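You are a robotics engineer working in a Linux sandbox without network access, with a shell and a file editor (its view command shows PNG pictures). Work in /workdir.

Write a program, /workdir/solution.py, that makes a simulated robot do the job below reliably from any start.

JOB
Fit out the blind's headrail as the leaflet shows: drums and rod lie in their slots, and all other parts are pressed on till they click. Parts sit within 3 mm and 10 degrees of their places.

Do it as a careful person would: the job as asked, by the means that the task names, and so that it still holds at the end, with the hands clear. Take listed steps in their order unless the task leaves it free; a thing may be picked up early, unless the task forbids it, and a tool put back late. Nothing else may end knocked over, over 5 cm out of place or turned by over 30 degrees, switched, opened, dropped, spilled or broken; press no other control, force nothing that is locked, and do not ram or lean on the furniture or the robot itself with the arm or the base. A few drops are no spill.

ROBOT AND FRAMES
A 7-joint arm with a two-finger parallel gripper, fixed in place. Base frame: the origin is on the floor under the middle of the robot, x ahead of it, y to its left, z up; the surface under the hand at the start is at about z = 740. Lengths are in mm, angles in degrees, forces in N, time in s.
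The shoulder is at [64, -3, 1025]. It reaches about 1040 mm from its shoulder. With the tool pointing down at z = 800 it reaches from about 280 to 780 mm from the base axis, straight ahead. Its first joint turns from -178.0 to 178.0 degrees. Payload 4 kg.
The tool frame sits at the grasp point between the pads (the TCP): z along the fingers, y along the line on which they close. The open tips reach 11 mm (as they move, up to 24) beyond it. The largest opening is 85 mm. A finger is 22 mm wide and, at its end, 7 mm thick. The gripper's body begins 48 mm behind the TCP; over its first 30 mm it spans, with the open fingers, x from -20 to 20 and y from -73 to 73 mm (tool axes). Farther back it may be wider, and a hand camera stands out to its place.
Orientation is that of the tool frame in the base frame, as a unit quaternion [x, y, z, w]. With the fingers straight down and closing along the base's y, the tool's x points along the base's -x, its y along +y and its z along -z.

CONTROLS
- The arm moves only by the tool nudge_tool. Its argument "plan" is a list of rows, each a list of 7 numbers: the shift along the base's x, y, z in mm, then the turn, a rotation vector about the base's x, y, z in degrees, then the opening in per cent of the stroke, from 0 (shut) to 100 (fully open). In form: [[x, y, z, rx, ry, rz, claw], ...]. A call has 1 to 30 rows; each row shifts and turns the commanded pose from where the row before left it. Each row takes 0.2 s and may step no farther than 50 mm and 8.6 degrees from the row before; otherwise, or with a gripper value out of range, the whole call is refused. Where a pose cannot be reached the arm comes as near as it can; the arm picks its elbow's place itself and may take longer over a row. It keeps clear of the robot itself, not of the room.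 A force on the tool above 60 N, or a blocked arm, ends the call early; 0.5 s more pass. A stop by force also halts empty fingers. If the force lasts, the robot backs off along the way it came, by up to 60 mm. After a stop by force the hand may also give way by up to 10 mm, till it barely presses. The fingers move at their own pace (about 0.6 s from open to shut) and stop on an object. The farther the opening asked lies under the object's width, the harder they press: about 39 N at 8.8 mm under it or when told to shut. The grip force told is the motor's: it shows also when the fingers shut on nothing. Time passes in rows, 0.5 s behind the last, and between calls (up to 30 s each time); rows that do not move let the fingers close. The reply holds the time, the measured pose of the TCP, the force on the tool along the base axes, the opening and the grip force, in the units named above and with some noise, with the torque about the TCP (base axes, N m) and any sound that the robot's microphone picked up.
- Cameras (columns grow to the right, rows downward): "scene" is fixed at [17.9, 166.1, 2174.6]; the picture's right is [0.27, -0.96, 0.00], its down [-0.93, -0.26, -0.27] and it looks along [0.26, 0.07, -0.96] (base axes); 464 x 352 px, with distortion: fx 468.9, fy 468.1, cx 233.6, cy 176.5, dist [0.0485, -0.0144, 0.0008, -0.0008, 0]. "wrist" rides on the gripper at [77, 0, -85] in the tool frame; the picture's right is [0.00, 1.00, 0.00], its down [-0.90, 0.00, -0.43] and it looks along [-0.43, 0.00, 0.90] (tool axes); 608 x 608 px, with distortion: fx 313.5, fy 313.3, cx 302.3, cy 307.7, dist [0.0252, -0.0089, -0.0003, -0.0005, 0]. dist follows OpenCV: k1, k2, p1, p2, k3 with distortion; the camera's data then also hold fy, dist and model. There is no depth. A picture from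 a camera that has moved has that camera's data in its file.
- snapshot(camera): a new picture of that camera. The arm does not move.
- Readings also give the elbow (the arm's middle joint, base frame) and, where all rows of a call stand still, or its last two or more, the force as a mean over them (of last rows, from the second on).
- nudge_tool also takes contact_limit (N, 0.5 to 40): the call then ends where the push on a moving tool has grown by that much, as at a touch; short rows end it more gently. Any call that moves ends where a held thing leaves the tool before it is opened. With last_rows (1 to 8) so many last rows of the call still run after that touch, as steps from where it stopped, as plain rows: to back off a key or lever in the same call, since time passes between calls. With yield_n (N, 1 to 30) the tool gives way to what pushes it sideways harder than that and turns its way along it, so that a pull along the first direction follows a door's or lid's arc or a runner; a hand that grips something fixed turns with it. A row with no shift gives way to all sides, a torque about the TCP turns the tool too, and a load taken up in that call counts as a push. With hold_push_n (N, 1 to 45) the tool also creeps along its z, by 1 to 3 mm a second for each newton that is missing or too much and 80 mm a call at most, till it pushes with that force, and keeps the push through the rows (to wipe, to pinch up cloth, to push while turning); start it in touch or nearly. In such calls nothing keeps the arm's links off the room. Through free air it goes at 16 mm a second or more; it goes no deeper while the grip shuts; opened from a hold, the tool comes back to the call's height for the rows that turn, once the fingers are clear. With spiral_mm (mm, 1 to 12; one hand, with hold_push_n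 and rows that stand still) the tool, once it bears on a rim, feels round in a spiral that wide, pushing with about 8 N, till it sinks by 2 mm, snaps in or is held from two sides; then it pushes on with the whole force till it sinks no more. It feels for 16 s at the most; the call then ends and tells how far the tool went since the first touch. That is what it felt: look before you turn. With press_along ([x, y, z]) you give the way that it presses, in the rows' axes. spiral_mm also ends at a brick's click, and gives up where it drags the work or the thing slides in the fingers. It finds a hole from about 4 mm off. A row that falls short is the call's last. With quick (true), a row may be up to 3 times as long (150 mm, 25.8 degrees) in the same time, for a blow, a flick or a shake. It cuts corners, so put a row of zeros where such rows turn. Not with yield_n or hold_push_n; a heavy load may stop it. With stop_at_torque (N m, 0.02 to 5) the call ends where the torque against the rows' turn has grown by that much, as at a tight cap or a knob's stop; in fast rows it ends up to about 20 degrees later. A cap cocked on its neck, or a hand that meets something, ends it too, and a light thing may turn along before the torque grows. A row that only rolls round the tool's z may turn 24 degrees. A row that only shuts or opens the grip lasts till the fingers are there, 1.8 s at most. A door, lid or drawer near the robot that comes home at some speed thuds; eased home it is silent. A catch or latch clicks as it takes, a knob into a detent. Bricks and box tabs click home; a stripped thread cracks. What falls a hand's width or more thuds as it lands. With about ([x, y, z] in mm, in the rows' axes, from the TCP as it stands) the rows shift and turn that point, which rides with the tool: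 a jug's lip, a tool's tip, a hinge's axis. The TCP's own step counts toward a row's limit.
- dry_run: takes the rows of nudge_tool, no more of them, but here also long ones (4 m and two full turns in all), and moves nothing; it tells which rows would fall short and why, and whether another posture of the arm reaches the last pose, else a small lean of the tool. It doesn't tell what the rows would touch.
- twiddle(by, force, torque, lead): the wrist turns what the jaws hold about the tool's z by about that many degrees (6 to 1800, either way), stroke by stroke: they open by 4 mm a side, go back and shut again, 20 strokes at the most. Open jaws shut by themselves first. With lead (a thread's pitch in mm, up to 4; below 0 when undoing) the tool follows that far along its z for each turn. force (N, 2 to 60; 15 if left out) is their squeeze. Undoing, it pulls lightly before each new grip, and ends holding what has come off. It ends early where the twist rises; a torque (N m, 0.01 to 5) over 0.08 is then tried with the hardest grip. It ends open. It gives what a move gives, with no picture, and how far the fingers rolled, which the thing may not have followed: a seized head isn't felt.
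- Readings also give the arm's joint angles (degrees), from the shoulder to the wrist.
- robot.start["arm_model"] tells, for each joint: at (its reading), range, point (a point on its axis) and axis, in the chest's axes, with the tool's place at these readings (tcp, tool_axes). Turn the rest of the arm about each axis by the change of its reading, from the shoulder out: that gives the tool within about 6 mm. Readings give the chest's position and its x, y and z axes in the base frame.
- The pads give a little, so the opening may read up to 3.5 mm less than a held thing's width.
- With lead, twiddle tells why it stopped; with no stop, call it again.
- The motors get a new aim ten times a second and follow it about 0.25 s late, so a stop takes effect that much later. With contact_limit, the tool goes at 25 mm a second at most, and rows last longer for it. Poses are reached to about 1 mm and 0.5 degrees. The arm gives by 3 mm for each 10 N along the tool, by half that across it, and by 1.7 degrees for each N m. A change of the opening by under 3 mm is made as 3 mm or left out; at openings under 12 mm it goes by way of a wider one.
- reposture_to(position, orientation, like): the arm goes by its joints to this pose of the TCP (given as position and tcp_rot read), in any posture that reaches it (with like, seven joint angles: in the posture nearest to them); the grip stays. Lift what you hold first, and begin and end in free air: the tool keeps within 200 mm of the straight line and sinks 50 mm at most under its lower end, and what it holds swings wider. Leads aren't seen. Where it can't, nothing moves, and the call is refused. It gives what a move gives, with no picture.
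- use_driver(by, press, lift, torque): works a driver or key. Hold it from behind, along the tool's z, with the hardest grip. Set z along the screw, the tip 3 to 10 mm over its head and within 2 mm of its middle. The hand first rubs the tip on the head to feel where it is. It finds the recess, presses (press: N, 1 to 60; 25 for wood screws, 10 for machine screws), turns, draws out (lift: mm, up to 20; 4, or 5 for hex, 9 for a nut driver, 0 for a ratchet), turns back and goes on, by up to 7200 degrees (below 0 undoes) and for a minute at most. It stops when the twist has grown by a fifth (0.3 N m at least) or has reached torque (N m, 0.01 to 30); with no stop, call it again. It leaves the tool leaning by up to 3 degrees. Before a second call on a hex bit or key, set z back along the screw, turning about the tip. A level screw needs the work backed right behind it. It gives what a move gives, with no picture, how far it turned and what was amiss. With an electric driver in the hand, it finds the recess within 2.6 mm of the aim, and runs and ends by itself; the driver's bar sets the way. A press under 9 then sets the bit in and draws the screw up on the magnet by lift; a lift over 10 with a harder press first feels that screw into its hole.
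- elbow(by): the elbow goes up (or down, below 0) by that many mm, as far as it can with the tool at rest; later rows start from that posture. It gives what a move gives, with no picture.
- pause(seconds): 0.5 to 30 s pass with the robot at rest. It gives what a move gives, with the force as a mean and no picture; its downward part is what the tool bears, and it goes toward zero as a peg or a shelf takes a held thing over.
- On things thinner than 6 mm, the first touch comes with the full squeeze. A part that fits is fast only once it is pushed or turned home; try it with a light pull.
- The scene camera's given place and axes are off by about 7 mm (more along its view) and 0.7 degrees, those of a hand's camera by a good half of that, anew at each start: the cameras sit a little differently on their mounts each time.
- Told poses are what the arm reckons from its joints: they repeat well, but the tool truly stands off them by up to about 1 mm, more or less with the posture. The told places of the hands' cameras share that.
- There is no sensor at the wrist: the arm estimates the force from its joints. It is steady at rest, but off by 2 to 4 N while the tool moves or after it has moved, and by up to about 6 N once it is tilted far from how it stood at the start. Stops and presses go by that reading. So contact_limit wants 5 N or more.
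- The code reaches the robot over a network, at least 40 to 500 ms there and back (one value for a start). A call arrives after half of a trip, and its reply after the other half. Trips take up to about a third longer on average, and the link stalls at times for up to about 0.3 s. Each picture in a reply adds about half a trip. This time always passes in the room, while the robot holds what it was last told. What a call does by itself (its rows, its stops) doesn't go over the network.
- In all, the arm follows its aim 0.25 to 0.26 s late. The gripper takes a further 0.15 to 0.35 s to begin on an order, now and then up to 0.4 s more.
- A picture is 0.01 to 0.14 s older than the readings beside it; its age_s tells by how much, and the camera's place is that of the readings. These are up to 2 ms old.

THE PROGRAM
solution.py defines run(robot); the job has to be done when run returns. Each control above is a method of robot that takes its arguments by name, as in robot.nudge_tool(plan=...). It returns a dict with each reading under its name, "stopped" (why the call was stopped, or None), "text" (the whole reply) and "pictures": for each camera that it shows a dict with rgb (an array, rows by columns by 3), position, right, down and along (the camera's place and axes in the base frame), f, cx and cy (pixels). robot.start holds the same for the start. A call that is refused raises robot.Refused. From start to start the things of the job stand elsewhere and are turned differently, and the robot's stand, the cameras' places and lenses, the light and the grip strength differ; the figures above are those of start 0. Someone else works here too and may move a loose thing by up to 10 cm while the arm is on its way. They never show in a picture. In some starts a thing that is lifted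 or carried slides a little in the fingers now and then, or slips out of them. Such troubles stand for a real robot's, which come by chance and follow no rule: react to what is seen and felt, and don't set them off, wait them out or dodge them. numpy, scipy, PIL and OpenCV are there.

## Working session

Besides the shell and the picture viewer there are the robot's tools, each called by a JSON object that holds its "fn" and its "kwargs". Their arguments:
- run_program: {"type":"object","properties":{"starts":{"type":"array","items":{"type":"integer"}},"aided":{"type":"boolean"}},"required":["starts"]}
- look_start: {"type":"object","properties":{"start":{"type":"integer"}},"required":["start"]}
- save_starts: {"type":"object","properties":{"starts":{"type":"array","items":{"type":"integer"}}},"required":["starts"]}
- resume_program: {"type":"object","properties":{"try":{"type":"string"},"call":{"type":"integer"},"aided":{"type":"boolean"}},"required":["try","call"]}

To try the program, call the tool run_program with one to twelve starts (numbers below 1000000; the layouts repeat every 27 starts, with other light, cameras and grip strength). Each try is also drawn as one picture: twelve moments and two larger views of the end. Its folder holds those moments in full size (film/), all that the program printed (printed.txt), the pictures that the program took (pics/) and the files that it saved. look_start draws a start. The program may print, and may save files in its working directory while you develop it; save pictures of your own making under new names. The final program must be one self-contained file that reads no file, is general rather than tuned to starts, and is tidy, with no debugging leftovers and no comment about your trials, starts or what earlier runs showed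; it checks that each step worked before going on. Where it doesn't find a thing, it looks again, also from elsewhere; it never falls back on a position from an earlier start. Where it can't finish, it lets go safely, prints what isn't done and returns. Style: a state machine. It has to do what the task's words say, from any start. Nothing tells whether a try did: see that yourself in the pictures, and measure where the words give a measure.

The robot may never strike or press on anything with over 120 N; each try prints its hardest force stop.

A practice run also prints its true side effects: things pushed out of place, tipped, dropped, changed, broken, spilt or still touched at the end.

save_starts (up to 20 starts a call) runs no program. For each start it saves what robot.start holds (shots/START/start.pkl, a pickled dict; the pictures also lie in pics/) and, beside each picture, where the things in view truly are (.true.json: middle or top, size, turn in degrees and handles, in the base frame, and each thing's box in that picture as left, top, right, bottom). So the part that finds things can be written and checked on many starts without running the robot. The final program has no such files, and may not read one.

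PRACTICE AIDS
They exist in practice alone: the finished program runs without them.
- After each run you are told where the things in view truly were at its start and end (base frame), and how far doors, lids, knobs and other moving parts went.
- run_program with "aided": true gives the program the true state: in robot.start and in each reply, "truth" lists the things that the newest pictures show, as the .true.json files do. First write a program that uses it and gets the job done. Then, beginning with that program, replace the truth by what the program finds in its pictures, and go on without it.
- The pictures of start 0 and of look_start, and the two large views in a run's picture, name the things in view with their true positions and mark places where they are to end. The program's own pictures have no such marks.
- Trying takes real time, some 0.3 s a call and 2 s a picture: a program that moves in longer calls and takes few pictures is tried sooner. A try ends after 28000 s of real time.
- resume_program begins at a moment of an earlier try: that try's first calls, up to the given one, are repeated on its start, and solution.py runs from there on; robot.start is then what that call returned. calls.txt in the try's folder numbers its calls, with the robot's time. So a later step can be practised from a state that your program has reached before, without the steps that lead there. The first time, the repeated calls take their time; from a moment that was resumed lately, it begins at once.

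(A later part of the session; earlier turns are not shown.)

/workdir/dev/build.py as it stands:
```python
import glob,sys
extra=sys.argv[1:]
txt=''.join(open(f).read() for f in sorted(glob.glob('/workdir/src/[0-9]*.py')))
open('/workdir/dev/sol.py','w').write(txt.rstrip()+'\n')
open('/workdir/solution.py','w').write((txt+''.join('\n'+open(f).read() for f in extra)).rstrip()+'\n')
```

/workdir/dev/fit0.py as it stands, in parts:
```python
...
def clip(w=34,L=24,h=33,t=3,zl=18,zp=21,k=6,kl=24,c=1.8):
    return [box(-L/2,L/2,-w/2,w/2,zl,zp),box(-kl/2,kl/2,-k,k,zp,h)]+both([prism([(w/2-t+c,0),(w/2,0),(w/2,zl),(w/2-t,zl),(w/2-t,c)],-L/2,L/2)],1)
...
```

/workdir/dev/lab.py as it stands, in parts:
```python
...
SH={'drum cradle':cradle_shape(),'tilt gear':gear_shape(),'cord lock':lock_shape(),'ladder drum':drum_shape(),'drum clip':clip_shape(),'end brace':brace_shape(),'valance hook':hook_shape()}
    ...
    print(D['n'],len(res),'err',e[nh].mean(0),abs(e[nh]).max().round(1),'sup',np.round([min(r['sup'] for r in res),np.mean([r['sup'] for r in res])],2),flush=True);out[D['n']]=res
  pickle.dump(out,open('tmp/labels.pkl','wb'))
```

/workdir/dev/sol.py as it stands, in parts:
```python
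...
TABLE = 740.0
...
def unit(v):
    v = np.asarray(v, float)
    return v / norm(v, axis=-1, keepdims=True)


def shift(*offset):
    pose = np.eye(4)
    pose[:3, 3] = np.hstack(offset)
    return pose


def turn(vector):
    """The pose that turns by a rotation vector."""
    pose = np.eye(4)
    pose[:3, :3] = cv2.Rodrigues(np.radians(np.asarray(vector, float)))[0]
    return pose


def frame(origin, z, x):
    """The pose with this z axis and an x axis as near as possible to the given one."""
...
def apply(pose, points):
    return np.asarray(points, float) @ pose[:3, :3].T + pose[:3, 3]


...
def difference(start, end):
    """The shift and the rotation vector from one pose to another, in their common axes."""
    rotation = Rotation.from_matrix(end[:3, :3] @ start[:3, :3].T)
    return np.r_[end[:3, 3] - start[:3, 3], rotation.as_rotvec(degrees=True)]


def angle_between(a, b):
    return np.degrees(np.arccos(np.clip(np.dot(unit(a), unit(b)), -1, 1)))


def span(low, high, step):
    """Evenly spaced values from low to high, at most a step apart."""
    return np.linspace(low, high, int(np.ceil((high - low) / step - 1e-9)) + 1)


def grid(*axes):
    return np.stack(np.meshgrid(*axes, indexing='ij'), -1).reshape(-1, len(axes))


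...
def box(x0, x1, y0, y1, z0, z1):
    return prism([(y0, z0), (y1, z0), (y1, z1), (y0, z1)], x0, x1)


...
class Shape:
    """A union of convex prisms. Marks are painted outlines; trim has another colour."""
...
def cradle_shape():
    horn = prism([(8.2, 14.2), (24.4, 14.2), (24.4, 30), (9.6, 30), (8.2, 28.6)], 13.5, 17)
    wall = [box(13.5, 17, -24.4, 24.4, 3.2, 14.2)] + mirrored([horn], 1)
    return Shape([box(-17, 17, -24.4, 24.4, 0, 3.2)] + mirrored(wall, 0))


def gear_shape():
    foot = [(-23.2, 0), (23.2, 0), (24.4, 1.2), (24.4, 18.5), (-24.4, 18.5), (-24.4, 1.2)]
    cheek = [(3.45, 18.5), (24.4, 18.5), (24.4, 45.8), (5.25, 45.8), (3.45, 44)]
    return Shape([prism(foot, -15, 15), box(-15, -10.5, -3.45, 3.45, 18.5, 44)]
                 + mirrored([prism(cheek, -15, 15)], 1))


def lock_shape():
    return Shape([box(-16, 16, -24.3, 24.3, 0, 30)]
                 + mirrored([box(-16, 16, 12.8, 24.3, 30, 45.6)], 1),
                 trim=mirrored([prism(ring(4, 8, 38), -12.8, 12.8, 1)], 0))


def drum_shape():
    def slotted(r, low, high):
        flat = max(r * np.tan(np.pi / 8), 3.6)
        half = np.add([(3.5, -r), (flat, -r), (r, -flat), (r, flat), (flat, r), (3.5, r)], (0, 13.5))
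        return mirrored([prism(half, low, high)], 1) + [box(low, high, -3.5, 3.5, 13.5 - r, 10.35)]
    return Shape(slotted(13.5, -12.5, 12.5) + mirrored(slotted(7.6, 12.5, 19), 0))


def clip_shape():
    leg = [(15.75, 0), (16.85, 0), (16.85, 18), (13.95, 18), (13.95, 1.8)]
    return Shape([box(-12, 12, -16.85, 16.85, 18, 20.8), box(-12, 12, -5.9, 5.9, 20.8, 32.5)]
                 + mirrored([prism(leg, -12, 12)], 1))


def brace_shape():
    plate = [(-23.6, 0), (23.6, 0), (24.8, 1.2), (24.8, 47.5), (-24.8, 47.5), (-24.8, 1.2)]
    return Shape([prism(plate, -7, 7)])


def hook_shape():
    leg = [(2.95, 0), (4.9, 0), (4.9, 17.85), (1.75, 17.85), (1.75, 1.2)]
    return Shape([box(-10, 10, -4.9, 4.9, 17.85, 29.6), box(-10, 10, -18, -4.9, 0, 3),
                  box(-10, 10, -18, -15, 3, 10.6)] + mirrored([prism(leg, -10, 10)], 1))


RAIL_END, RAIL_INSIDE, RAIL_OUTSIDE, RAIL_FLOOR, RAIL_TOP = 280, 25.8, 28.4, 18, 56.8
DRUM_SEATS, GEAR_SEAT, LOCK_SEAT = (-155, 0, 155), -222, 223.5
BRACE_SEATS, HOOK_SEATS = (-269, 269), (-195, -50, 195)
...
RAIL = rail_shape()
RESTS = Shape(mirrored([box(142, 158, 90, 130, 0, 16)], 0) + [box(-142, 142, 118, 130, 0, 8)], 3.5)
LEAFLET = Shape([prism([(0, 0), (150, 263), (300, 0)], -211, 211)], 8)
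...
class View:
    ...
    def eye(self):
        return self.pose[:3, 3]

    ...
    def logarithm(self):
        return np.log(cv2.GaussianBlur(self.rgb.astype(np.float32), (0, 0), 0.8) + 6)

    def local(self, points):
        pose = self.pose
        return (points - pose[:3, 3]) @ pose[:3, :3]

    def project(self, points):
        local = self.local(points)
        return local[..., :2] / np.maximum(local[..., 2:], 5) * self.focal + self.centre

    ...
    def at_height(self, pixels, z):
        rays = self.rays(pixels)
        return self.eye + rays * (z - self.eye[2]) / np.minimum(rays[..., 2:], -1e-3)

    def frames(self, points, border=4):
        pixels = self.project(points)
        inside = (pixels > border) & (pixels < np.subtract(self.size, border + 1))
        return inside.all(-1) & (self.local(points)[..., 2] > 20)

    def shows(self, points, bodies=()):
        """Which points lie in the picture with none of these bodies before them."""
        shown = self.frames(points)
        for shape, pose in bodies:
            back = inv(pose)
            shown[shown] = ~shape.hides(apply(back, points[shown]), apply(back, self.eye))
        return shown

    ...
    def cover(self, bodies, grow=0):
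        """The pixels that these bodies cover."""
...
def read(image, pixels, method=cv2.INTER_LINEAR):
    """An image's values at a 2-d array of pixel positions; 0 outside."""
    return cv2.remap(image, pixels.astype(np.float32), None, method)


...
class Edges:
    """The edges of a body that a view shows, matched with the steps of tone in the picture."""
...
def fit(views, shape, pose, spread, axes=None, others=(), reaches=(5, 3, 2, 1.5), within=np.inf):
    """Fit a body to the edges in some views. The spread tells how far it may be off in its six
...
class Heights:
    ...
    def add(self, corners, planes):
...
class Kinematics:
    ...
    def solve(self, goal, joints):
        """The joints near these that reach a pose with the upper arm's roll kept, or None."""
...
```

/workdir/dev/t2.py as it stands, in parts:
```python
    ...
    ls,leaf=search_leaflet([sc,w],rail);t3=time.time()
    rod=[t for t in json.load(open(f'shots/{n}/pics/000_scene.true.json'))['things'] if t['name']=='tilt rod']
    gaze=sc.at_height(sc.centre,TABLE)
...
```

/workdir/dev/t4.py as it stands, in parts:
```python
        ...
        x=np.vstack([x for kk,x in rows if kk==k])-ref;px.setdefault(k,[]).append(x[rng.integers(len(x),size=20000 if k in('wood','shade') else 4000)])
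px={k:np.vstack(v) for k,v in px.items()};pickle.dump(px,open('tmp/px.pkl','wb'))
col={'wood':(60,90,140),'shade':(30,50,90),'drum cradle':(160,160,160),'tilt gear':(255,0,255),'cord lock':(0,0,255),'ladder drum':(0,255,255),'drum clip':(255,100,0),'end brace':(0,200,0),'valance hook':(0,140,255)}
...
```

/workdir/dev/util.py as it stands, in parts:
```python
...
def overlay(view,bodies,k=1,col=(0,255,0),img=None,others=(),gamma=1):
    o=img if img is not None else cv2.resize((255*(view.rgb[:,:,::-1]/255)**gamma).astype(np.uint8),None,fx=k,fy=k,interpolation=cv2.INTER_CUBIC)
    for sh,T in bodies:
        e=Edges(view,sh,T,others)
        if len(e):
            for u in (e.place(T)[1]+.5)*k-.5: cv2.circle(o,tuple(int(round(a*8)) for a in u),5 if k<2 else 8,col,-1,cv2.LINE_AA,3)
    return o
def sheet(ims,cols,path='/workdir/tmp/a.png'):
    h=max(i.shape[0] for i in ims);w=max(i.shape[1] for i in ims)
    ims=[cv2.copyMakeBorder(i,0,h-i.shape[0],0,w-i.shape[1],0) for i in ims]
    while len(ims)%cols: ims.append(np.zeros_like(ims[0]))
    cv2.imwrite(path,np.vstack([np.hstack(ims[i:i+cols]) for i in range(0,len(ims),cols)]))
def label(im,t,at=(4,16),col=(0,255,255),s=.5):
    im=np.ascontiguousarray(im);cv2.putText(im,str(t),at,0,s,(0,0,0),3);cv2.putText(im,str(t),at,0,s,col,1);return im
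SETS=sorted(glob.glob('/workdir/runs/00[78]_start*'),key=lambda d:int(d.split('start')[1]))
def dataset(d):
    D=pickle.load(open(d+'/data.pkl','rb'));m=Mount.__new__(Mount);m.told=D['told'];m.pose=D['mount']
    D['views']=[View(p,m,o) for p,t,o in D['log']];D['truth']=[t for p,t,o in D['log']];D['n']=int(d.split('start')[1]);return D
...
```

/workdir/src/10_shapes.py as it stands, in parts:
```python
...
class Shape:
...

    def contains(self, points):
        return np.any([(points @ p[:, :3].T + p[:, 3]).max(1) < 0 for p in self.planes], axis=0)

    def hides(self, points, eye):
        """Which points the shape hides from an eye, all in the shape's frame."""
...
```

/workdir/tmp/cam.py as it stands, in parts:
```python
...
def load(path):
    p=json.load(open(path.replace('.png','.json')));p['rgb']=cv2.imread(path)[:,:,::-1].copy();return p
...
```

View /workdir/tmp/a.png

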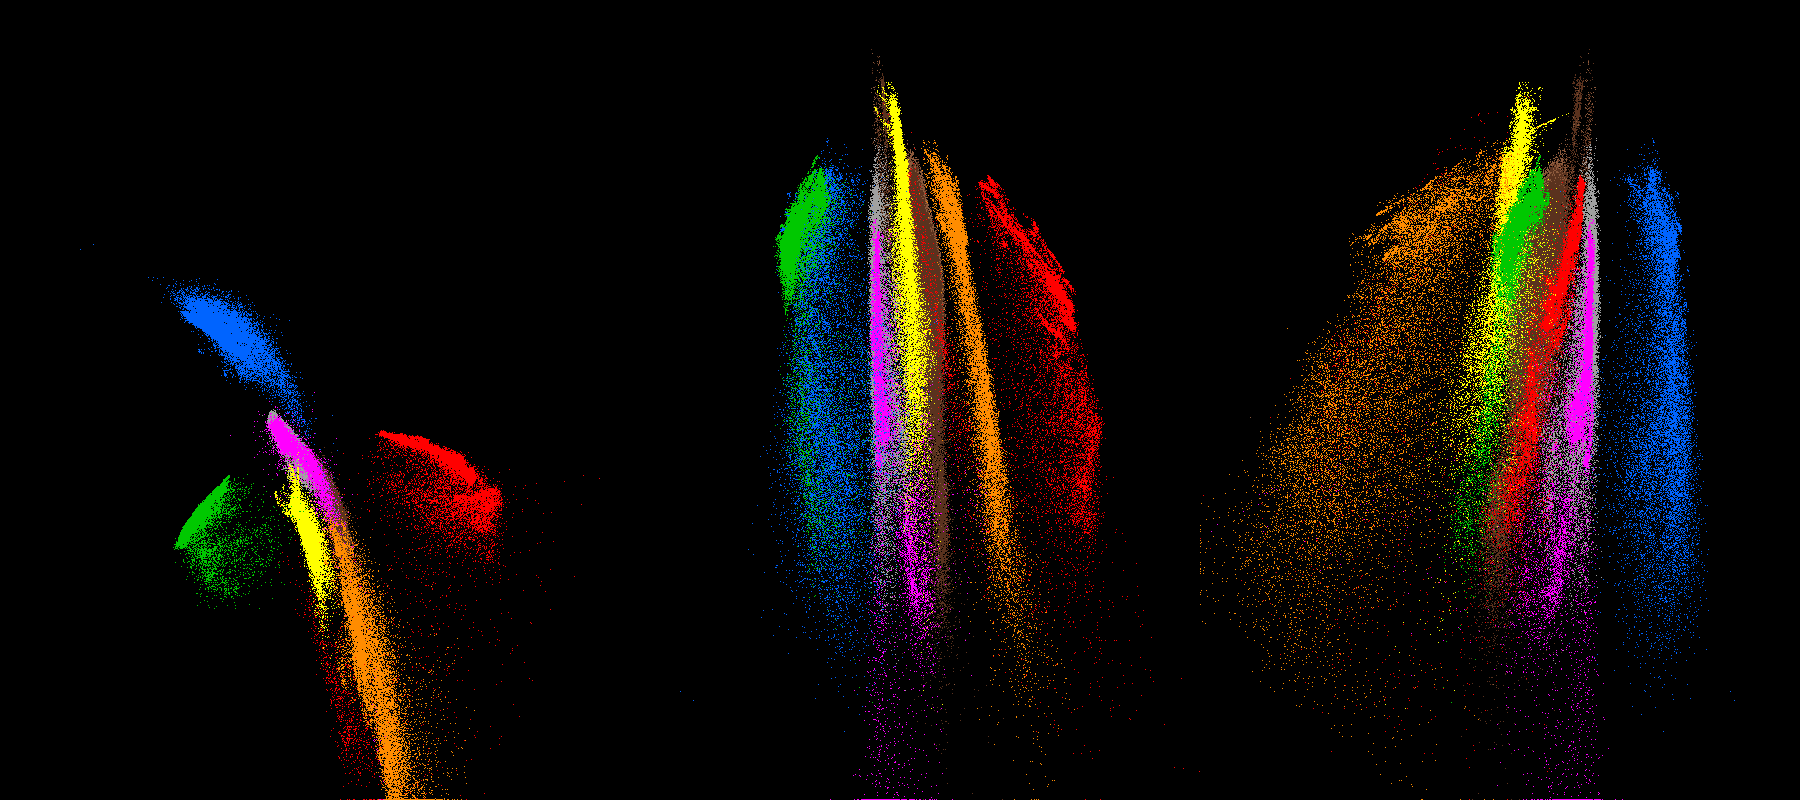

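```bash
cd /workdir; cat > dev/t5.py <<'EOF'
from lab import *
px=pickle.load(open('tmp/px.pkl','rb'));L=pickle.load(open('tmp/labels.pkl','rb'))
rail=[];hold=[];rng=np.random.default_rng(0)
for d in SETS:
    D=dataset(d);T=D['rail'];bodies=[(SH[r['name']],r['pose']) for r in L[D['n']]];ref=[];a=[];b=[]
    for v in D['views']:
        P=apply(T,grid(span(-500,500,10),span(-200,200,10),[0]));P=P[v.shows(P,v.hand+[(RAIL,T),(LEAFLET,D['leaflet'])])]
        if len(P): ref.append(read(v.logarithm,v.project(P)[None])[0])
        bl=v.cover(v.hand+bodies+[(LEAFLET,D['leaflet'])],3);m=v.cover([(Shape(RAIL.pieces[:3]),T)]);h=v.cover([(Shape(RAIL.pieces[3:9]),T),(RESTS,T)])
        a.append(v.logarithm[m&~bl&~h]);b.append(v.logarithm[h&~m&~bl])
    ref=np.median(np.vstack(ref[:9]),0)
    for x,o in((a,rail),(b,hold)): x=np.vstack(x)-ref;o.append(x[rng.integers(len(x),size=4000)])
px['rail']=np.vstack(rail);px['holder']=np.vstack(hold)
F=lambda x:np.c_[x.mean(1),x[:,0]-x[:,1],x[:,2]-x[:,1]]
def tfit(f,k=1,nu=6):
    o=np.argsort(f[:,0]);R=np.zeros((len(f),k))
    for j,c in enumerate(np.array_split(o,k)): R[c,j]=1
    U=np.ones_like(R)
    for it in range(30):
        out=[];ll=[]
        for j in range(k):
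            w=R[:,j]*U[:,j];mu=np.average(f,0,w);C=((f-mu).T*w)@(f-mu)/R[:,j].sum()+np.eye(3)*.015**2;Lc=np.linalg.cholesky(C);d2=(((f-mu)@inv(Lc).T)**2).sum(1)
            U[:,j]=(nu+3)/(nu+d2);ll.append(np.log(R[:,j].mean())-(nu+3)/2*np.log1p(d2/nu)-np.log(np.diag(Lc)).sum());out.append((mu,Lc))
        ll=np.array(ll).T;R=np.exp(ll-ll.max(1,keepdims=True));R/=R.sum(1,keepdims=True)
    return out
M={}
for k in px:
    if k=='shade': continue
    f=F(px[k]) if k!='wood' else F(np.vstack([px['wood'][::8],px['shade'][::4]]))
    M[k]=tfit(f,2 if k in('wood',) else 1)
    for mu,Lc in M[k]: print(k,'(',', '.join('%.2f'%x for x in mu),',',', '.join('%.3f'%x for x in Lc[np.tril_indices(3)]),')')
def ll(f,m,nu=6): return np.max([-(nu+3)/2*np.log1p((((f-mu)@inv(Lc).T)**2).sum(1)/nu)-np.log(np.diag(Lc)).sum() for mu,Lc in m],0)
ks=['wood']+list(SH)
for k in ['shade']+ks:
    a=np.argmax([ll(F(px[k]),M[c])+(1.5 if c=='wood' else 0) for c in ks],0);print(k.ljust(14),np.bincount(a,minlength=8)/len(a))
EOF
python3 dev/t5.py
```

```text
cord lock ( -0.30, 0.60, 0.10 , 0.343, -0.090, 0.111, 0.103, 0.038, 0.080 )
drum cradle ( -0.33, -0.25, 0.28 , 0.342, -0.023, 0.045, 0.033, -0.038, 0.029 )
drum clip ( -0.46, -0.52, 0.67 , 0.458, -0.026, 0.109, -0.009, -0.065, 0.046 )
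tilt gear ( -0.55, -0.23, 0.26 , 0.338, -0.038, 0.046, 0.043, -0.036, 0.030 )
end brace ( 0.05, -0.65, -0.07 , 0.174, 0.015, 0.063, 0.047, 0.034, 0.028 )
ladder drum ( 0.07, -0.12, -0.11 , 0.353, -0.030, 0.029, 0.058, -0.026, 0.048 )
valance hook ( -0.32, 0.21, -0.68 , 0.470, -0.094, 0.037, 0.228, -0.102, 0.153 )
rail ( 0.28, -0.21, 0.20 , 0.271, -0.018, 0.033, 0.040, -0.031, 0.032 )
wood ( -0.47, 0.00, 0.01 , 0.312, -0.026, 0.034, 0.064, -0.042, 0.040 )
wood ( -0.02, -0.02, 0.04 , 0.156, -0.031, 0.032, 0.042, -0.039, 0.033 )
holder ( -0.00, -0.05, -0.06 , 0.336, -0.035, 0.035, 0.042, -0.046, 0.052 )
shade          [0.98 0.01 0.   0.   0.   0.   0.   0.  ]
wood           [1. 0. 0. 0. 0. 0. 0. 0.]
drum cradle    [0.04 0.59 0.37 0.   0.   0.   0.   0.  ]
tilt gear      [0.07 0.33 0.59 0.   0.   0.   0.   0.  ]
cord lock      [0.   0.   0.   0.9  0.01 0.   0.   0.08]
ladder drum    [0.01 0.   0.   0.   0.99 0.   0.   0.  ]
drum clip      [0.   0.   0.01 0.   0.   0.99 0.   0.  ]
end brace      [0. 0. 0. 0. 0. 0. 1. 0.]
valance hook   [0.02 0.   0.   0.   0.   0.   0.   0.98]
```

```bash
cd /workdir/src; cat > 40_parts.py <<'EOF'

# --------------------------------------------------------------------------- finding the parts

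@dataclass(eq=False)
class Kind:
    """A kind of part. Its tint is given as in likeness()."""
    name: str
    shape: Shape
    tint: tuple
    seats: list                 # where its origin belongs, in the rail's frame
    reversible: bool = True     # it may be turned by half a turn about its z
    pressed: bool = True        # it clicks home
    grip_axis: int = 0          # the axis along which the fingers hold it to fit it

    @property
    def symmetries(self):
        return [np.eye(4), turn(Z * 180)][:1 + self.reversible]

    @functools.cached_property
    def weight_centre(self):
        volumes = [ConvexHull(piece.reshape(-1, 3)).volume for piece in self.shape.pieces]
        return np.average([piece.mean((0, 1)) for piece in self.shape.pieces], 0, volumes)

    @functools.cached_property
    def ups(self):
        """Its own axes that point up when it rests on a level top."""
        hull, ups = ConvexHull(self.shape.corners), []
        for plane in hull.equations:
            if all(angle_between(-plane[:3], up) > 2 for up in ups):
                foot = hull.points[hull.points @ plane[:3] + plane[3] > -0.01]
                flat = self.resting(-plane[:3])
                outline = cv2.convexHull(apply(flat, foot)[:, :2].astype(np.float32))
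                if cv2.pointPolygonTest(outline, apply(flat, self.weight_centre)[:2], True) > 1.2:
                    ups.append(-plane[:3])
        return ups

    @functools.cached_property
    def distinct_ups(self):
        return [up for k, up in enumerate(self.ups) if not self.reversible
                or all(angle_between(up * [-1, -1, 1], other) > 2 for other in self.ups[:k])]

    def resting(self, up):
        """Its pose with this axis up, its middle over the origin and its underside at z = 0."""
        pose = inv(frame(np.zeros(3), up, X if abs(up[0]) < 0.9 else Z))
        middle = apply(pose, self.shape.centre)
        return shift(-middle[:2], -apply(pose, self.shape.corners)[:, 2].min()) @ pose


CRADLE = Kind('drum cradle', cradle_shape(), (-.33, -.25, .28, .34, -.023, .045, .033, -.038, .029),
              [(x, 0, RAIL_FLOOR) for x in DRUM_SEATS])
GEAR = Kind('tilt gear', gear_shape(), (-.55, -.23, .26, .34, -.038, .046, .043, -.036, .030),
            [(GEAR_SEAT, 0, RAIL_FLOOR)], reversible=False)
LOCK = Kind('cord lock', lock_shape(), (-.30, .60, .10, .34, -.090, .111, .103, .038, .080),
            [(LOCK_SEAT, 0, RAIL_FLOOR)])
DRUM = Kind('ladder drum', drum_shape(), (.07, -.12, -.11, .35, -.030, .029, .058, -.026, .048),
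            [(x, 0, RAIL_FLOOR + 8.2) for x in DRUM_SEATS], pressed=False)
ROD = Kind('tilt rod', Shape([box(-217, 217, -3, 3, 0, 6)], 3), (),
           [(-12.5, 0, RAIL_FLOOR + 18.5)], pressed=False, grip_axis=1)
CLIP = Kind('drum clip', clip_shape(), (-.46, -.52, .67, .46, -.026, .109, -.009, -.065, .046),
            [(x, 0, RAIL_FLOOR + 17.3) for x in DRUM_SEATS])
BRACE = Kind('end brace', brace_shape(), (-.10, -.63, -.10, .35, .015, .080, .080, .034, .040),
             [(x, 0, RAIL_FLOOR) for x in BRACE_SEATS])
HOOK = Kind('valance hook', hook_shape(), (-.32, .21, -.68, .47, -.094, .037, .228, -.102, .153),
            [(x, -27.1, RAIL_TOP - 17.85) for x in HOOK_SEATS], reversible=False, grip_axis=1)
ORDER = [CRADLE, GEAR, LOCK, DRUM, ROD, CLIP, BRACE, HOOK]
SMALL = [kind for kind in ORDER if kind is not ROD]
WOOD = [(-.47, .00, .01, .31, -.026, .034, .064, -.042, .040),
        (-.02, -.02, .04, .16, -.031, .032, .042, -.039, .033)]
FIXTURES = [(.28, -.21, .20, .27, -.018, .033, .040, -.031, .032),
            (.00, -.05, -.06, .34, -.035, .035, .042, -.046, .052)]


@dataclass(eq=False)
class Part:
    kind: Kind
    pose: np.ndarray
    clarity: float = 0.0        # how near and how fully it was seen

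    @property
    def body(self):
        return self.kind.shape, self.pose

    @property
    def middle(self):
        return apply(self.pose, self.kind.shape.centre)

    @property
    def up(self):
        return self.pose[2, :3]


def likeness(colours, tint):
    """The log likelihood of colours under a tint. Colours are log brightness, red over green and
    blue over green, relative to the table; a tint is their mean and their spread's triangle."""
    spread = np.zeros((3, 3))
    spread[np.tril_indices(3)] = tint[3:]
    whiten = np.c_[inv(spread), -inv(spread) @ tint[:3]]
    distance = cv2.transform(cv2.transform(colours, whiten) ** 2, np.ones((1, 3)))
    return -4.5 * np.log1p(distance / 6) - np.float32(np.log(spread.diagonal()).sum())


class Evidence:
    """What a view's colours tell: for each kind and pixel, from -1 (background) to 1 (a part)."""

    def __init__(self, view, wood, hidden, fixture=None):
        self.view, self.hidden = view, hidden
        mix = np.array([[1 / 3] * 3, [1, -1, 0], [0, -1, 1]])
        colours = cv2.transform(view.logarithm, np.c_[mix, -mix @ wood])
        ground = np.max([likeness(colours, tint) for tint in WOOD], axis=0) + 1
        if fixture is not None:
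            other = np.max([likeness(colours, tint) for tint in FIXTURES], axis=0)
            ground = np.where(fixture, np.maximum(ground, other), ground)
        self.odds = {kind: likeness(colours, kind.tint) - ground for kind in SMALL}
        self.best = np.max(list(self.odds.values()), axis=0)

    def of(self, kind):
        rival = np.maximum(self.best - 2, 0)
        return np.where(self.hidden, 0, np.clip((self.odds[kind] - rival) / 2, -1, 1)).astype(np.float32)

    def scale(self, point):
        """Pixels per mm at a point."""
        return self.view.focal[0] / max(self.view.local(point)[2], 20)

    def bears_out(self, part):
        """The share of a part that the view could show, and the evidence for it there."""
        if not self.view.frames(part.middle, -20):
            return 0.0, 0.0
        mask = self.view.cover([part.body])
        framed = self.view.frames(apply(part.pose, part.kind.shape.corners), 0).mean()
        seen = mask & ~self.hidden
        if not seen.any():
            return 0.0, 0.0
        return framed * seen.sum() / mask.sum(), self.of(part.kind)[seen].mean()

    def blobs(self, kinds, explained):
        """The middles of the patches in these kinds' colours that nothing explains, largest first."""
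        mask = ((np.max([self.of(kind) for kind in kinds], axis=0) > 0.2) & ~explained).astype(np.uint8)
        mask = cv2.morphologyEx(mask, cv2.MORPH_OPEN, np.ones((2, 2), np.uint8))
        mask = cv2.morphologyEx(mask, cv2.MORPH_CLOSE, np.ones((5, 5), np.uint8))
        _, _, stats, middles = cv2.connectedComponentsWithStats(mask)
        areas = [area / self.scale(self.view.at_height(middle, TABLE + 15)) ** 2
                 for area, middle in zip(stats[1:, cv2.CC_STAT_AREA], middles[1:])]
        return [middles[k + 1] for k in np.argsort(areas)[::-1] if areas[k] > 130]

    def guesses(self, kind, pixel, turns, height, odds):
        """The part in each of these orientations, slid to where its outline fits the colours best."""
        view, shape = self.view, kind.shape
        anchor = view.at_height(pixel, height + 12)
        zoom = min(1.0, 20 / (shape.radius * self.scale(anchor)))
        half = int(1.35 * shape.radius * self.scale(anchor) * zoom) + 2
        smooth = cv2.blur(odds, (int(round(1 / zoom)) | 1,) * 2)
        window = cv2.warpAffine(smooth, np.c_[np.eye(2) * zoom, 2 * half - pixel * zoom], (4 * half + 1,) * 2)
        found = []
        for pose in turns:
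            middle = apply(pose, shape.centre)
            spot = view.at_height(pixel, height + middle[2])
            pose = shift(spot - middle) @ pose
            stencil = np.zeros((2 * half + 1,) * 2, np.float32)
            for piece in shape.pieces:
                corners = (view.project(apply(pose, piece.reshape(-1, 3))) - pixel) * zoom + half
                cv2.fillConvexPoly(stencil, cv2.convexHull((corners * 8).round().astype(np.int32)), 1, shift=3)
            _, score, _, place = cv2.minMaxLoc(cv2.matchTemplate(window, stencil, cv2.TM_CCORR))
            moved = view.at_height(pixel + np.subtract(place, half) / zoom, spot[2])
            found.append((score, shift(moved - spot) @ pose))
        return [pose for _, pose in sorted(found, key=lambda guess: -guess[0])]

    def merit(self, part, odds, others):
        """How much of the picture a part explains, by edges and by colour, and its edges' support."""
        edges = Edges(self.view, *part.body, others)
        if not len(edges):
            return -np.inf, 0.0
        support, length = edges.support(part.pose), edges.place(part.pose)[3] * part.kind.shape.step
        scale = self.scale(part.middle)
        colour = odds[self.view.cover([part.body])].sum() / scale ** 2
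        return (support - 0.35) @ length / scale + 0.25 * colour, support.mean()

    def identify(self, kinds, pixel, others, explained):
        """The resting part that explains a blob best, or None."""
        best = 0, 0, None
        for kind in kinds:
            odds = np.where(explained, np.minimum(self.of(kind), 0), self.of(kind))
            for up in kind.distinct_ups:
                circle = 180 if kind.reversible and abs(up[2]) > 0.99 else 360
                turns = [turn(Z * yaw) @ kind.resting(up) for yaw in np.arange(0, circle, 10)]
                tried = []
                for pose in self.guesses(kind, pixel, turns, TABLE, odds):
                    if all(angle_between(pose[:3, k], other[:3, k]) > 25 for other in tried
                           for k in [abs(up).argmin()]):
                        tried.append(pose)
                        pose, _ = fit([self.view], kind.shape, pose, ON_TABLE, others=others,
                                      reaches=np.maximum(np.array([3.5, 2, 1, 0]) * self.scale(pose[:3, 3]), 1.5))
                        part = Part(kind, pose)
                        best = max(best, (*self.merit(part, odds, others), part), key=lambda b: b[0])
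                    if len(tried) == circle // 90:
                        break
        return best[2] if best[1] > 0.4 else None


ON_TABLE = (5, 5, 0.05, 0.01, 0.01, 15)

EOF
cd /workdir; python3 dev/build.py; cat > dev/t6.py <<'EOF'
from lab import *
L=pickle.load(open('tmp/labels.pkl','rb'));K={k.name:k for k in SMALL}
for k in SMALL: print(k.name,np.round(k.distinct_ups,2).tolist())
def diff(kind,A,B):
    c=kind.shape.centre;return norm(apply(A,c)-apply(B,c)),min(norm(difference(A,B@S)[3:]) for S in kind.symmetries)
ims=[];tot=0;t0=time.time()
for d in SETS[int(sys.argv[1])::int(sys.argv[2])]:
    D=dataset(d);T=D['rail'];fixed=[(RAIL,T),(RESTS,T),(LEAFLET,D['leaflet'])];ref=[]
    for v in D['views'][:9]:
        P=apply(T,grid(span(-500,500,10),span(-200,200,10),[0]));P=P[v.shows(P,v.hand+fixed)]
        if len(P): ref.append(read(v.logarithm,v.project(P)[None])[0])
    ref=np.median(np.vstack(ref),0);rod=[(Shape([box(-225,225,100,114,10,22)]),T)]
    for i,v in enumerate(D['views']):
        if i==0: continue
        uv=grid(np.arange(608),np.arange(608))[:,::-1].reshape(608,608,2);P=apply(inv(T),v.at_height(uv,TABLE));area=(abs(P[...,0])<560)&(P[...,1]>-270)&(P[...,1]<380)
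        ev=Evidence(v,ref,v.cover(fixed+v.hand+rod,2)|~area);expl=np.zeros((608,608),bool)
        for kinds in ([CRADLE,GEAR],[LOCK],[DRUM],[CLIP],[BRACE],[HOOK]):
            for b in ev.blobs(kinds,expl):
                if expl[int(b[1]),int(b[0])]: continue
                p=ev.identify(kinds,b,fixed,expl)
                r=min(L[D['n']],key=lambda r:norm(apply(r['pose'],SH[r['name']].centre)-v.at_height(b,755))+(0 if i in r['idx'] else 30))
                dist=norm(v.at_height(b,755)-v.eye);tp=Part(K[r['name']],r['pose']);tshare=ev.bears_out(tp)[0];near=norm(tp.middle-v.at_height(b,755))<30
                if p is None:
                    if near and tshare>.6: ims.append(label(cv2.resize(cv2.getRectSubPix(v.rgb[:,:,::-1].copy(),(100,100),tuple(b)),(200,200)),f"{D['n']}/{i} none {dist:.0f}"))
                    continue
                share,e=ev.bears_out(p);expl|=v.cover([p.body],3)
                if share<.6: continue
                tot+=1;dd=diff(p.kind,p.pose,r['pose']) if p.kind.name==r['name'] else (99,99)
                if p.kind is BRACE and dd[0]<2 and abs(dd[1]/90-round(dd[1]/90))<.05: continue
                if dd[0]>2.5 or dd[1]>5:
                    o=overlay(v,[p.body],k=3,others=fixed,gamma=.7);s=int(130*ev.scale(p.middle)*2)
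                    o=cv2.resize(cv2.getRectSubPix(o,(s,s),tuple(b*3)),(200,200));label(o,f"{D['n']}/{i} {dist:.0f} {dd[0]:.0f} {dd[1]:.0f}");label(o,f"{p.kind.name[-6:]} sh{share:.1f} e{e:.1f}",(4,190));ims.append(o)
print(tot,len(ims),time.time()-t0);sheet(ims[:54],9,sys.argv[3])
EOF
export OMP_NUM_THREADS=1; python3 dev/t6.py 0 4 tmp/a.png & python3 dev/t6.py 1 4 tmp/b.png | tail -1; wait
```

```text
drum cradle [[0.0, 0.0, 1.0], [1.0, 0.0, 0.0], [-0.0, 1.0, 0.0], [0.0, 0.0, -1.0]]
tilt gear [[1.0, 0.0, 0.0], [0.0, 0.0, 1.0], [-0.0, -1.0, -0.0], [-0.0, -0.0, -1.0], [-1.0, 0.0, 0.0], [0.0, 1.0, -0.0]]
cord lock [[1.0, 0.0, 0.0], [0.0, 0.0, 1.0], [-0.0, 1.0, -0.0], [-0.0, -0.0, -1.0]]
ladder drum [[1.0, 0.0, -0.0], [0.0, 0.71, -0.71], [0.0, 0.0, -1.0], [-0.0, 1.0, -0.0], [0.0, 0.71, 0.71], [0.0, 0.0, 1.0]]
drum clip [[-0.0, -0.0, 1.0], [1.0, -0.0, -0.0], [0.0, 1.0, 0.0], [-0.0, -0.0, -1.0], [0.0, 0.73, -0.68]]
end brace [[1.0, 0.0, 0.0], [0.0, 0.0, -1.0], [0.0, 0.0, 1.0], [0.0, 1.0, -0.0]]
valance hook [[-0.0, -0.0, 1.0], [-0.0, 0.82, -0.57], [1.0, 0.0, 0.0], [-1.0, 0.0, 0.0], [-0.0, -1.0, -0.0], [-0.0, -0.0, -1.0]]
225 27 136.16556024551392
230 51 140.77753686904907
```

View /workdir/tmp/a.png

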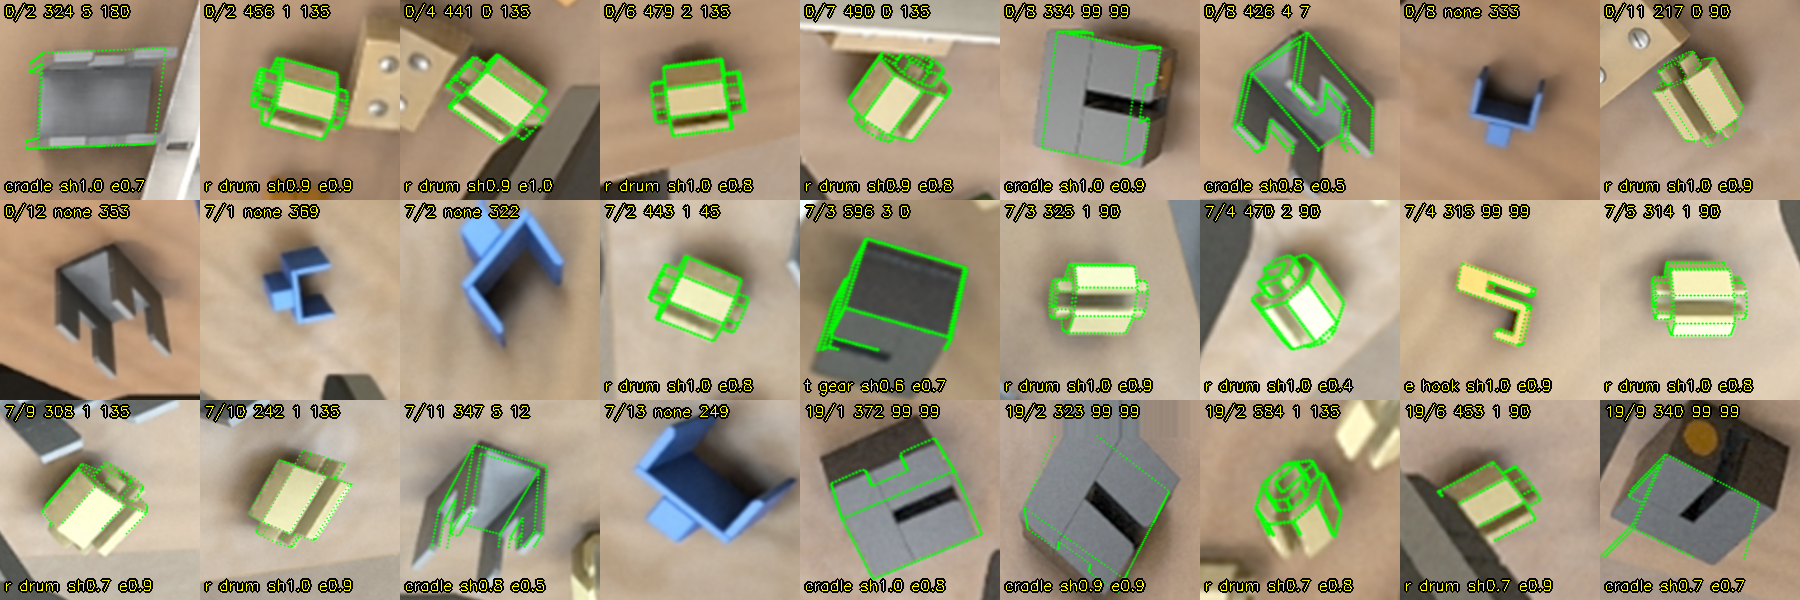

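View /workdir/tmp/b.png

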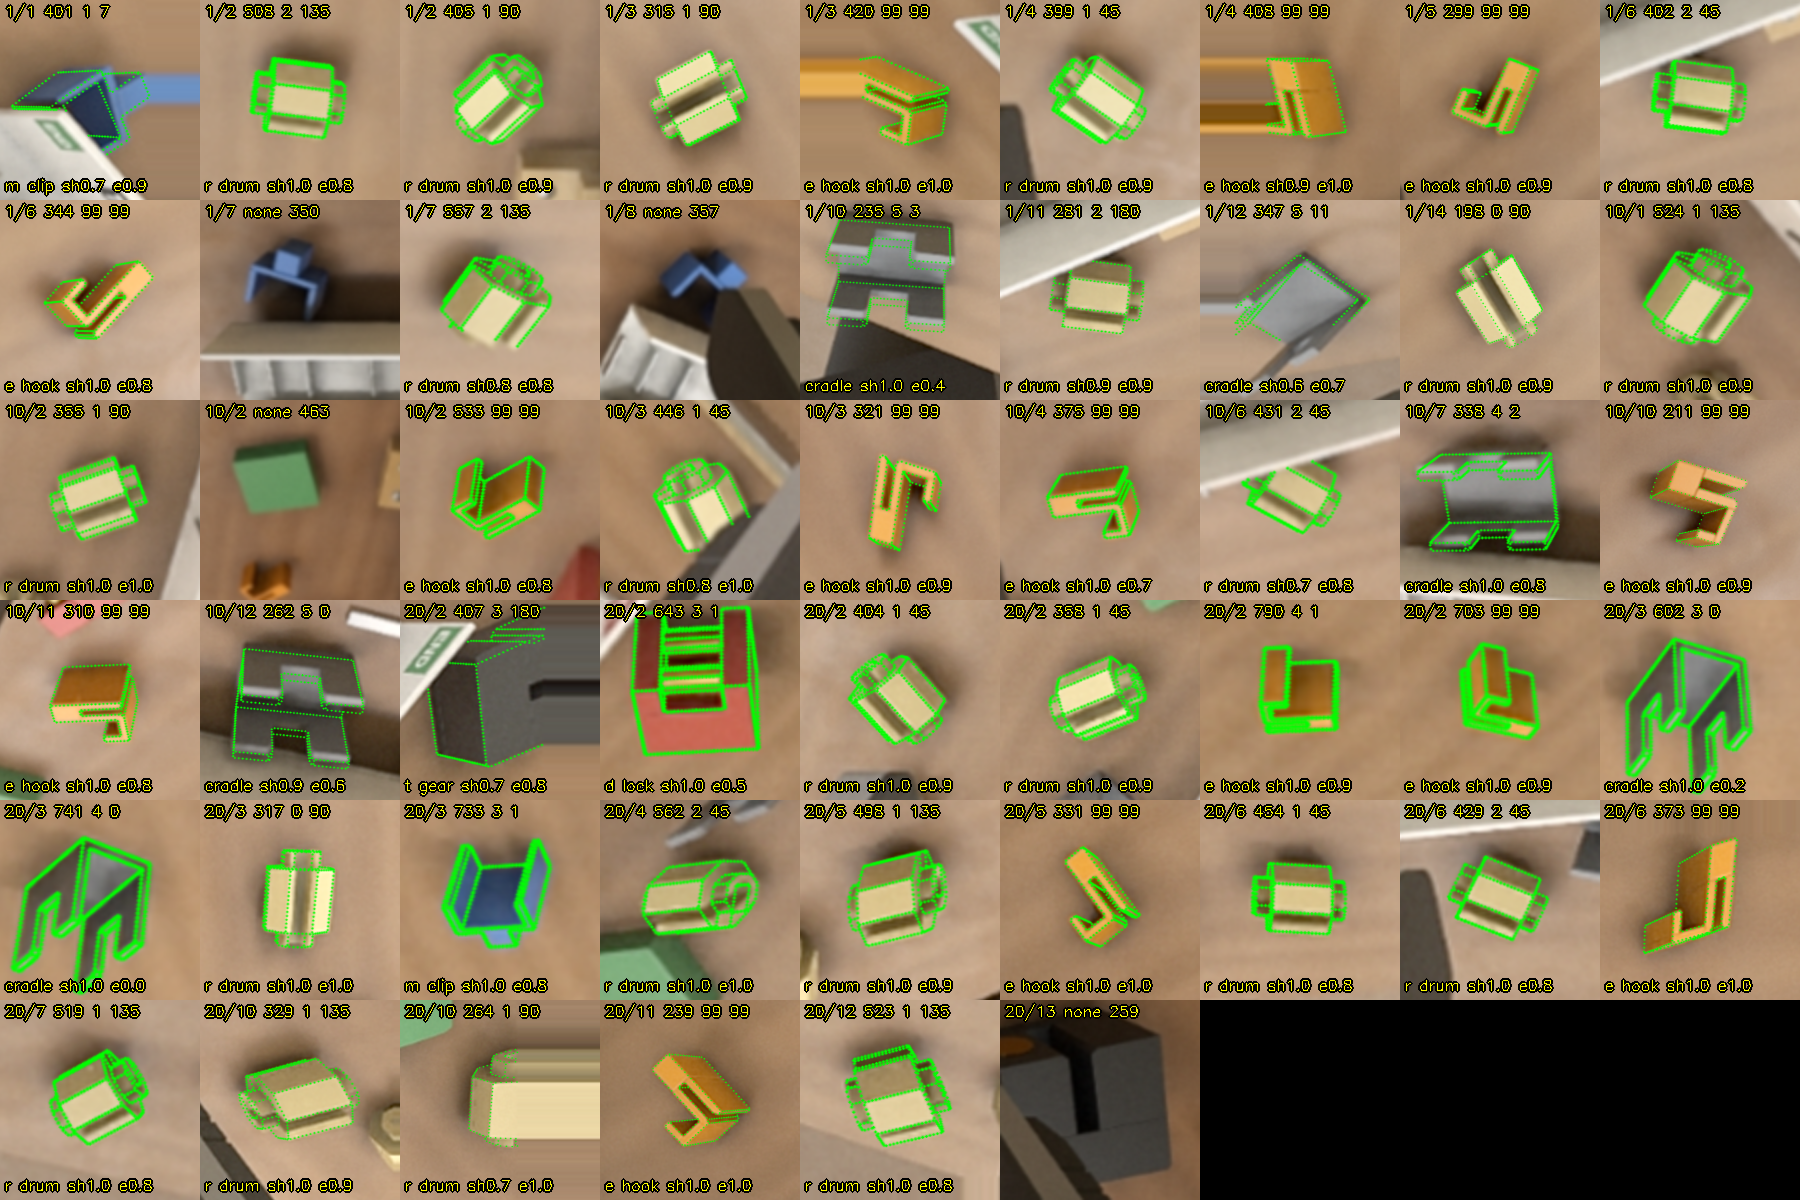

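```bash
cd /workdir/src; python3 - <<'EOF'
def sub(f,a,b):
    s=open(f).read();assert a in s,(f,a);open(f,'w').write(s.replace(a,b))
sub('10_shapes.py','''    def contains(self, points):''','''    @functools.cached_property
    def surface(self):
        """Points spread evenly over the outside, and the outward normals there."""
        points, normals = [], []
        for piece, planes in zip(self.pieces, self.planes):
            for plane in planes:
                face = frame(-plane[:3] * plane[3], plane[:3], np.array([0.99, 0.1, 0.1]))
                flat = apply(inv(face), piece.reshape(-1, 3))
                spots = apply(face, grid(*[np.arange(flat[:, k].min() + 0.5, flat[:, k].max(), self.step)
                                           for k in (0, 1)], [0]))
                spots = spots[(spots @ planes[:, :3].T + planes[:, 3]).max(1, initial=-1) < 0.01]
                spots = spots[~self.contains(spots + 0.1 * plane[:3])]
                points.append(spots)
                normals.append(np.tile(plane[:3], (len(spots), 1)))
        return np.vstack(points), np.vstack(normals)

    @functools.cached_property
    def daylight(self):
        """Directions all round, and how much light each point of the surface gets from each."""
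        points, normals = self.surface
        ways = unit(np.array([w for w in grid(*[(-1, -0.4, 0.4, 1)] * 3) if abs(w).max() == 1]))
        return ways, np.array([np.maximum(normals @ way, 0) * ~self.hides(points, 1e4 * way) for way in ways])

    def contains(self, points):''')
s=open('40_parts.py').read()
a=s.index('    def guesses(');b=s.index('ON_TABLE = ')
s=s[:a]+'''    def guesses(self, kind, pixel, turns, height, odds):
        """The part in each of these orientations, slid to where its outline fits the colours and
        its edges fit the picture's best: pairs of a score and a pose, best first."""
        view, shape = self.view, kind.shape
        scale = self.scale(view.at_height(pixel, height + 12))
        zoom = min(1.0, 0.7 / scale)
        half = int(1.4 * shape.radius * scale * zoom) + 2
        warp, size = np.c_[np.eye(2) * zoom, 2 * half - pixel * zoom], (4 * half + 1,) * 2
        window = cv2.warpAffine(cv2.GaussianBlur(np.dstack([odds, self.grain]), (0, 0), 0.8 / zoom), warp, size)
        found = []
        for pose in turns:
            middle = apply(pose, shape.centre)
            spot = view.at_height(pixel, height + middle[2])
            pose = shift(spot - middle) @ pose
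            outline = np.zeros((2 * half + 1,) * 2, np.float32)
            for piece in shape.pieces:
                corners = (view.project(apply(pose, piece.reshape(-1, 3))) - pixel) * zoom + half
                cv2.fillConvexPoly(outline, cv2.convexHull((corners * 8).round().astype(np.int32)), 1, shift=3)
            stencil = np.dstack([outline * 0.25 / (scale * zoom) ** 2] + [np.zeros_like(outline)] * 3)
            _, pixels, normals, length = Edges(view, shape, pose, behind_hand=False).place(pose)
            column, row = np.clip(((pixels - pixel) * zoom + half).round().astype(int), 0, 2 * half).T
            across = np.c_[np.zeros(len(row)), np.ones(len(row)), normals ** 2 @ [1, -1], 2 * normals.prod(1)]
            np.add.at(stencil, (row, column), across * (length * shape.step / scale)[:, None])
            _, score, _, place = cv2.minMaxLoc(cv2.matchTemplate(window, stencil, cv2.TM_CCORR))
            moved = view.at_height(pixel + np.subtract(place, half) / zoom, spot[2])
            found.append((score, shift(moved - spot) @ pose))
        return sorted(found, key=lambda guess: -guess[0])

    @functools.cached_property
    def grain(self):
        """How much the picture speaks for an edge, and for its direction at the doubled angle."""
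        dx, dy = (cv2.Sobel(self.view.tone, cv2.CV_32F, *order, scale=1 / 8) for order in ((1, 0), (0, 1)))
        energy = (dx * dx + dy * dy).sum(2) + 0.02 ** 2
        return np.dstack([0.4 * (1 - 0.02 ** 2 / energy) - 0.2, (dx * dx - dy * dy).sum(2) / energy,
                          2 * (dx * dy).sum(2) / energy]).astype(np.float32)

    def features(self, part, odds, others):
        view, (shape, pose) = self.view, part.body
        edges = Edges(view, shape, pose, others)
        points, normals = apply(pose, shape.surface[0]), shape.surface[1] @ pose[:3, :3].T
        facing = (unit(view.eye - points) * normals).sum(1)
        seen = facing > 0.05
        seen[seen] = view.shows(points[seen], [part.body, *others, *view.hand])
        if seen.sum() < 20 or not len(edges):
            return np.zeros(8)
        pixels = view.project(points[seen])[None]
        area = facing[seen] * shape.step ** 2
        colour = read(odds, pixels)[0] @ area
        length = edges.place(pose)[3] * shape.step / self.scale(part.middle)
        support = edges.support(pose)
        ways, light = shape.daylight
        sky = np.maximum(ways @ pose[2, :3], 0) @ light[:, seen]
        tone = read(view.tone, pixels)[0].mean(1)
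        weight = np.sqrt(area)
        model = np.c_[np.ones(len(sky)), sky / 10, normals[seen, :2]] * weight[:, None]
        gains = np.linalg.solve(model.T @ model + np.diag([0, 1e-3, 0.05, 0.05]) * area.sum(), model.T @ (tone * weight))
        left = ((tone * weight - model @ gains) ** 2).sum() / area.sum()
        whole = np.cov(tone, aweights=area, bias=True)
        shading = np.log((whole + 0.01 ** 2) / (left + 0.01 ** 2)) * np.sign(gains[1])
        return np.array([support @ length, length.sum(), colour, area.sum(), shading, whole, left, support.mean()])

    def merit(self, f):
        return f[0] - 0.35 * f[1] + 0.25 * f[2] + 0.06 * f[3] * f[4]

    def identify(self, kinds, pixel, others, explained):
        """The resting part that explains a blob best, or None."""
        guesses = []
        for kind in kinds:
            odds = np.where(explained, np.minimum(self.of(kind), 0), self.of(kind))
            for up in kind.distinct_ups:
                circle = 180 if kind.reversible and abs(up[2]) > 0.99 else 360
                turns = [turn(Z * yaw) @ kind.resting(up) for yaw in np.arange(0, circle, 10)]
                kept = []
                for score, pose in self.guesses(kind, pixel, turns, TABLE, odds):
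                    if all(norm(difference(pose, other)[3:]) > 25 for other in kept) and len(kept) < circle / 90:
                        kept.append(pose)
                        guesses.append((score, Part(kind, pose), odds))
        guesses.sort(key=lambda guess: -guess[0])
        self.debug = []
        for score, part, odds in guesses[:12]:
            reaches = np.maximum(np.array([3, 2, 1, 0]) * self.scale(part.middle), 1.5)
            part.pose, _ = fit([self.view], *part.body, ON_TABLE, others=others, reaches=reaches)
            self.debug.append((score, part, self.features(part, odds, others)))
        _, part, f = max(self.debug, key=lambda d: self.merit(d[2]))
        return part if f[7] > 0.4 and f[2] > 0.3 * f[3] else None


'''+s[b:]
open('40_parts.py','w').write(s)
EOF
cd /workdir; python3 dev/build.py; python3 - <<'EOF'
s=open('dev/t6.py').read()
s=s.replace("                if p is None:","                if near and tshare>.6 and r['name'] in [k.name for k in kinds]: FE.append((D['n'],i,r['name'],dist,[(sc,q.kind.name,q.up,diff(q.kind,q.pose,r['pose']) if q.kind.name==r['name'] else (99,99),f) for sc,q,f in ev.debug]))\n                if p is None:")
s=s.replace("ims=[];tot=0","FE=[];ims=[];tot=0").replace("if dd[0]>2.5 or dd[1]>5:","if (dd[0]>3 or dd[1]>6) and not (p.kind is HOOK and dd[0]>30):").replace("for k in SMALL: print(k.name,np.round(k.distinct_ups,2).tolist())\n","")
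s+="pickle.dump(FE,open(sys.argv[3]+'.pkl','wb'))\n"
open('dev/t6.py','w').write(s)
EOF
export OMP_NUM_THREADS=1; python3 dev/t6.py 0 4 tmp/a.png & python3 dev/t6.py 1 4 tmp/b.png | tail -1; wait; python3 -c "
import cv2,numpy as np
a,b=cv2.imread('tmp/a.png'),cv2.imread('tmp/b.png');cv2.imwrite('tmp/c.png',np.vstack([a,b]))"
```

```text
Traceback (most recent call last):
  File "/workdir/dev/t6.py", line 19, in <module>
    p=ev.identify(kinds,b,fixed,expl)
  File "/workdir/dev/sol.py", line 856, in identify
    for score, pose in self.guesses(kind, pixel, turns, TABLE, odds):
                       ~~~~~~~~~~~~^^^^^^^^^^^^^^^^^^^^^^^^^^^^^^^^^
  File "/workdir/dev/sol.py", line 806, in guesses
    _, score, _, place = cv2.minMaxLoc(cv2.matchTemplate(window, stencil, cv2.TM_CCORR))
                                       ~~~~~~~~~~~~~~~~~^^^^^^^^^^^^^^^^^^^^^^^^^^^^^^^
cv2.error: OpenCV(4.12.0) /io/opencv/modules/imgproc/src/templmatch.cpp:1168: error: (-215:Assertion failed) (depth == CV_8U || depth == CV_32F) && type == _templ.type() && _img.dims() <= 2 in function 'matchTemplate'

Traceback (most recent call last):
  File "/workdir/dev/t6.py", line 19, in <module>
    p=ev.identify(kinds,b,fixed,expl)
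  File "/workdir/dev/sol.py", line 856, in identify
    for score, pose in self.guesses(kind, pixel, turns, TABLE, odds):
                       ~~~~~~~~~~~~^^^^^^^^^^^^^^^^^^^^^^^^^^^^^^^^^
  File "/workdir/dev/sol.py", line 806, in guesses
    _, score, _, place = cv2.minMaxLoc(cv2.matchTemplate(window, stencil, cv2.TM_CCORR))
                                       ~~~~~~~~~~~~~~~~~^^^^^^^^^^^^^^^^^^^^^^^^^^^^^^^
cv2.error: OpenCV(4.12.0) /io/opencv/modules/imgproc/src/templmatch.cpp:1168: error: (-215:Assertion failed) (depth == CV_8U || depth == CV_32F) && type == _templ.type() && _img.dims() <= 2 in function 'matchTemplate'
```

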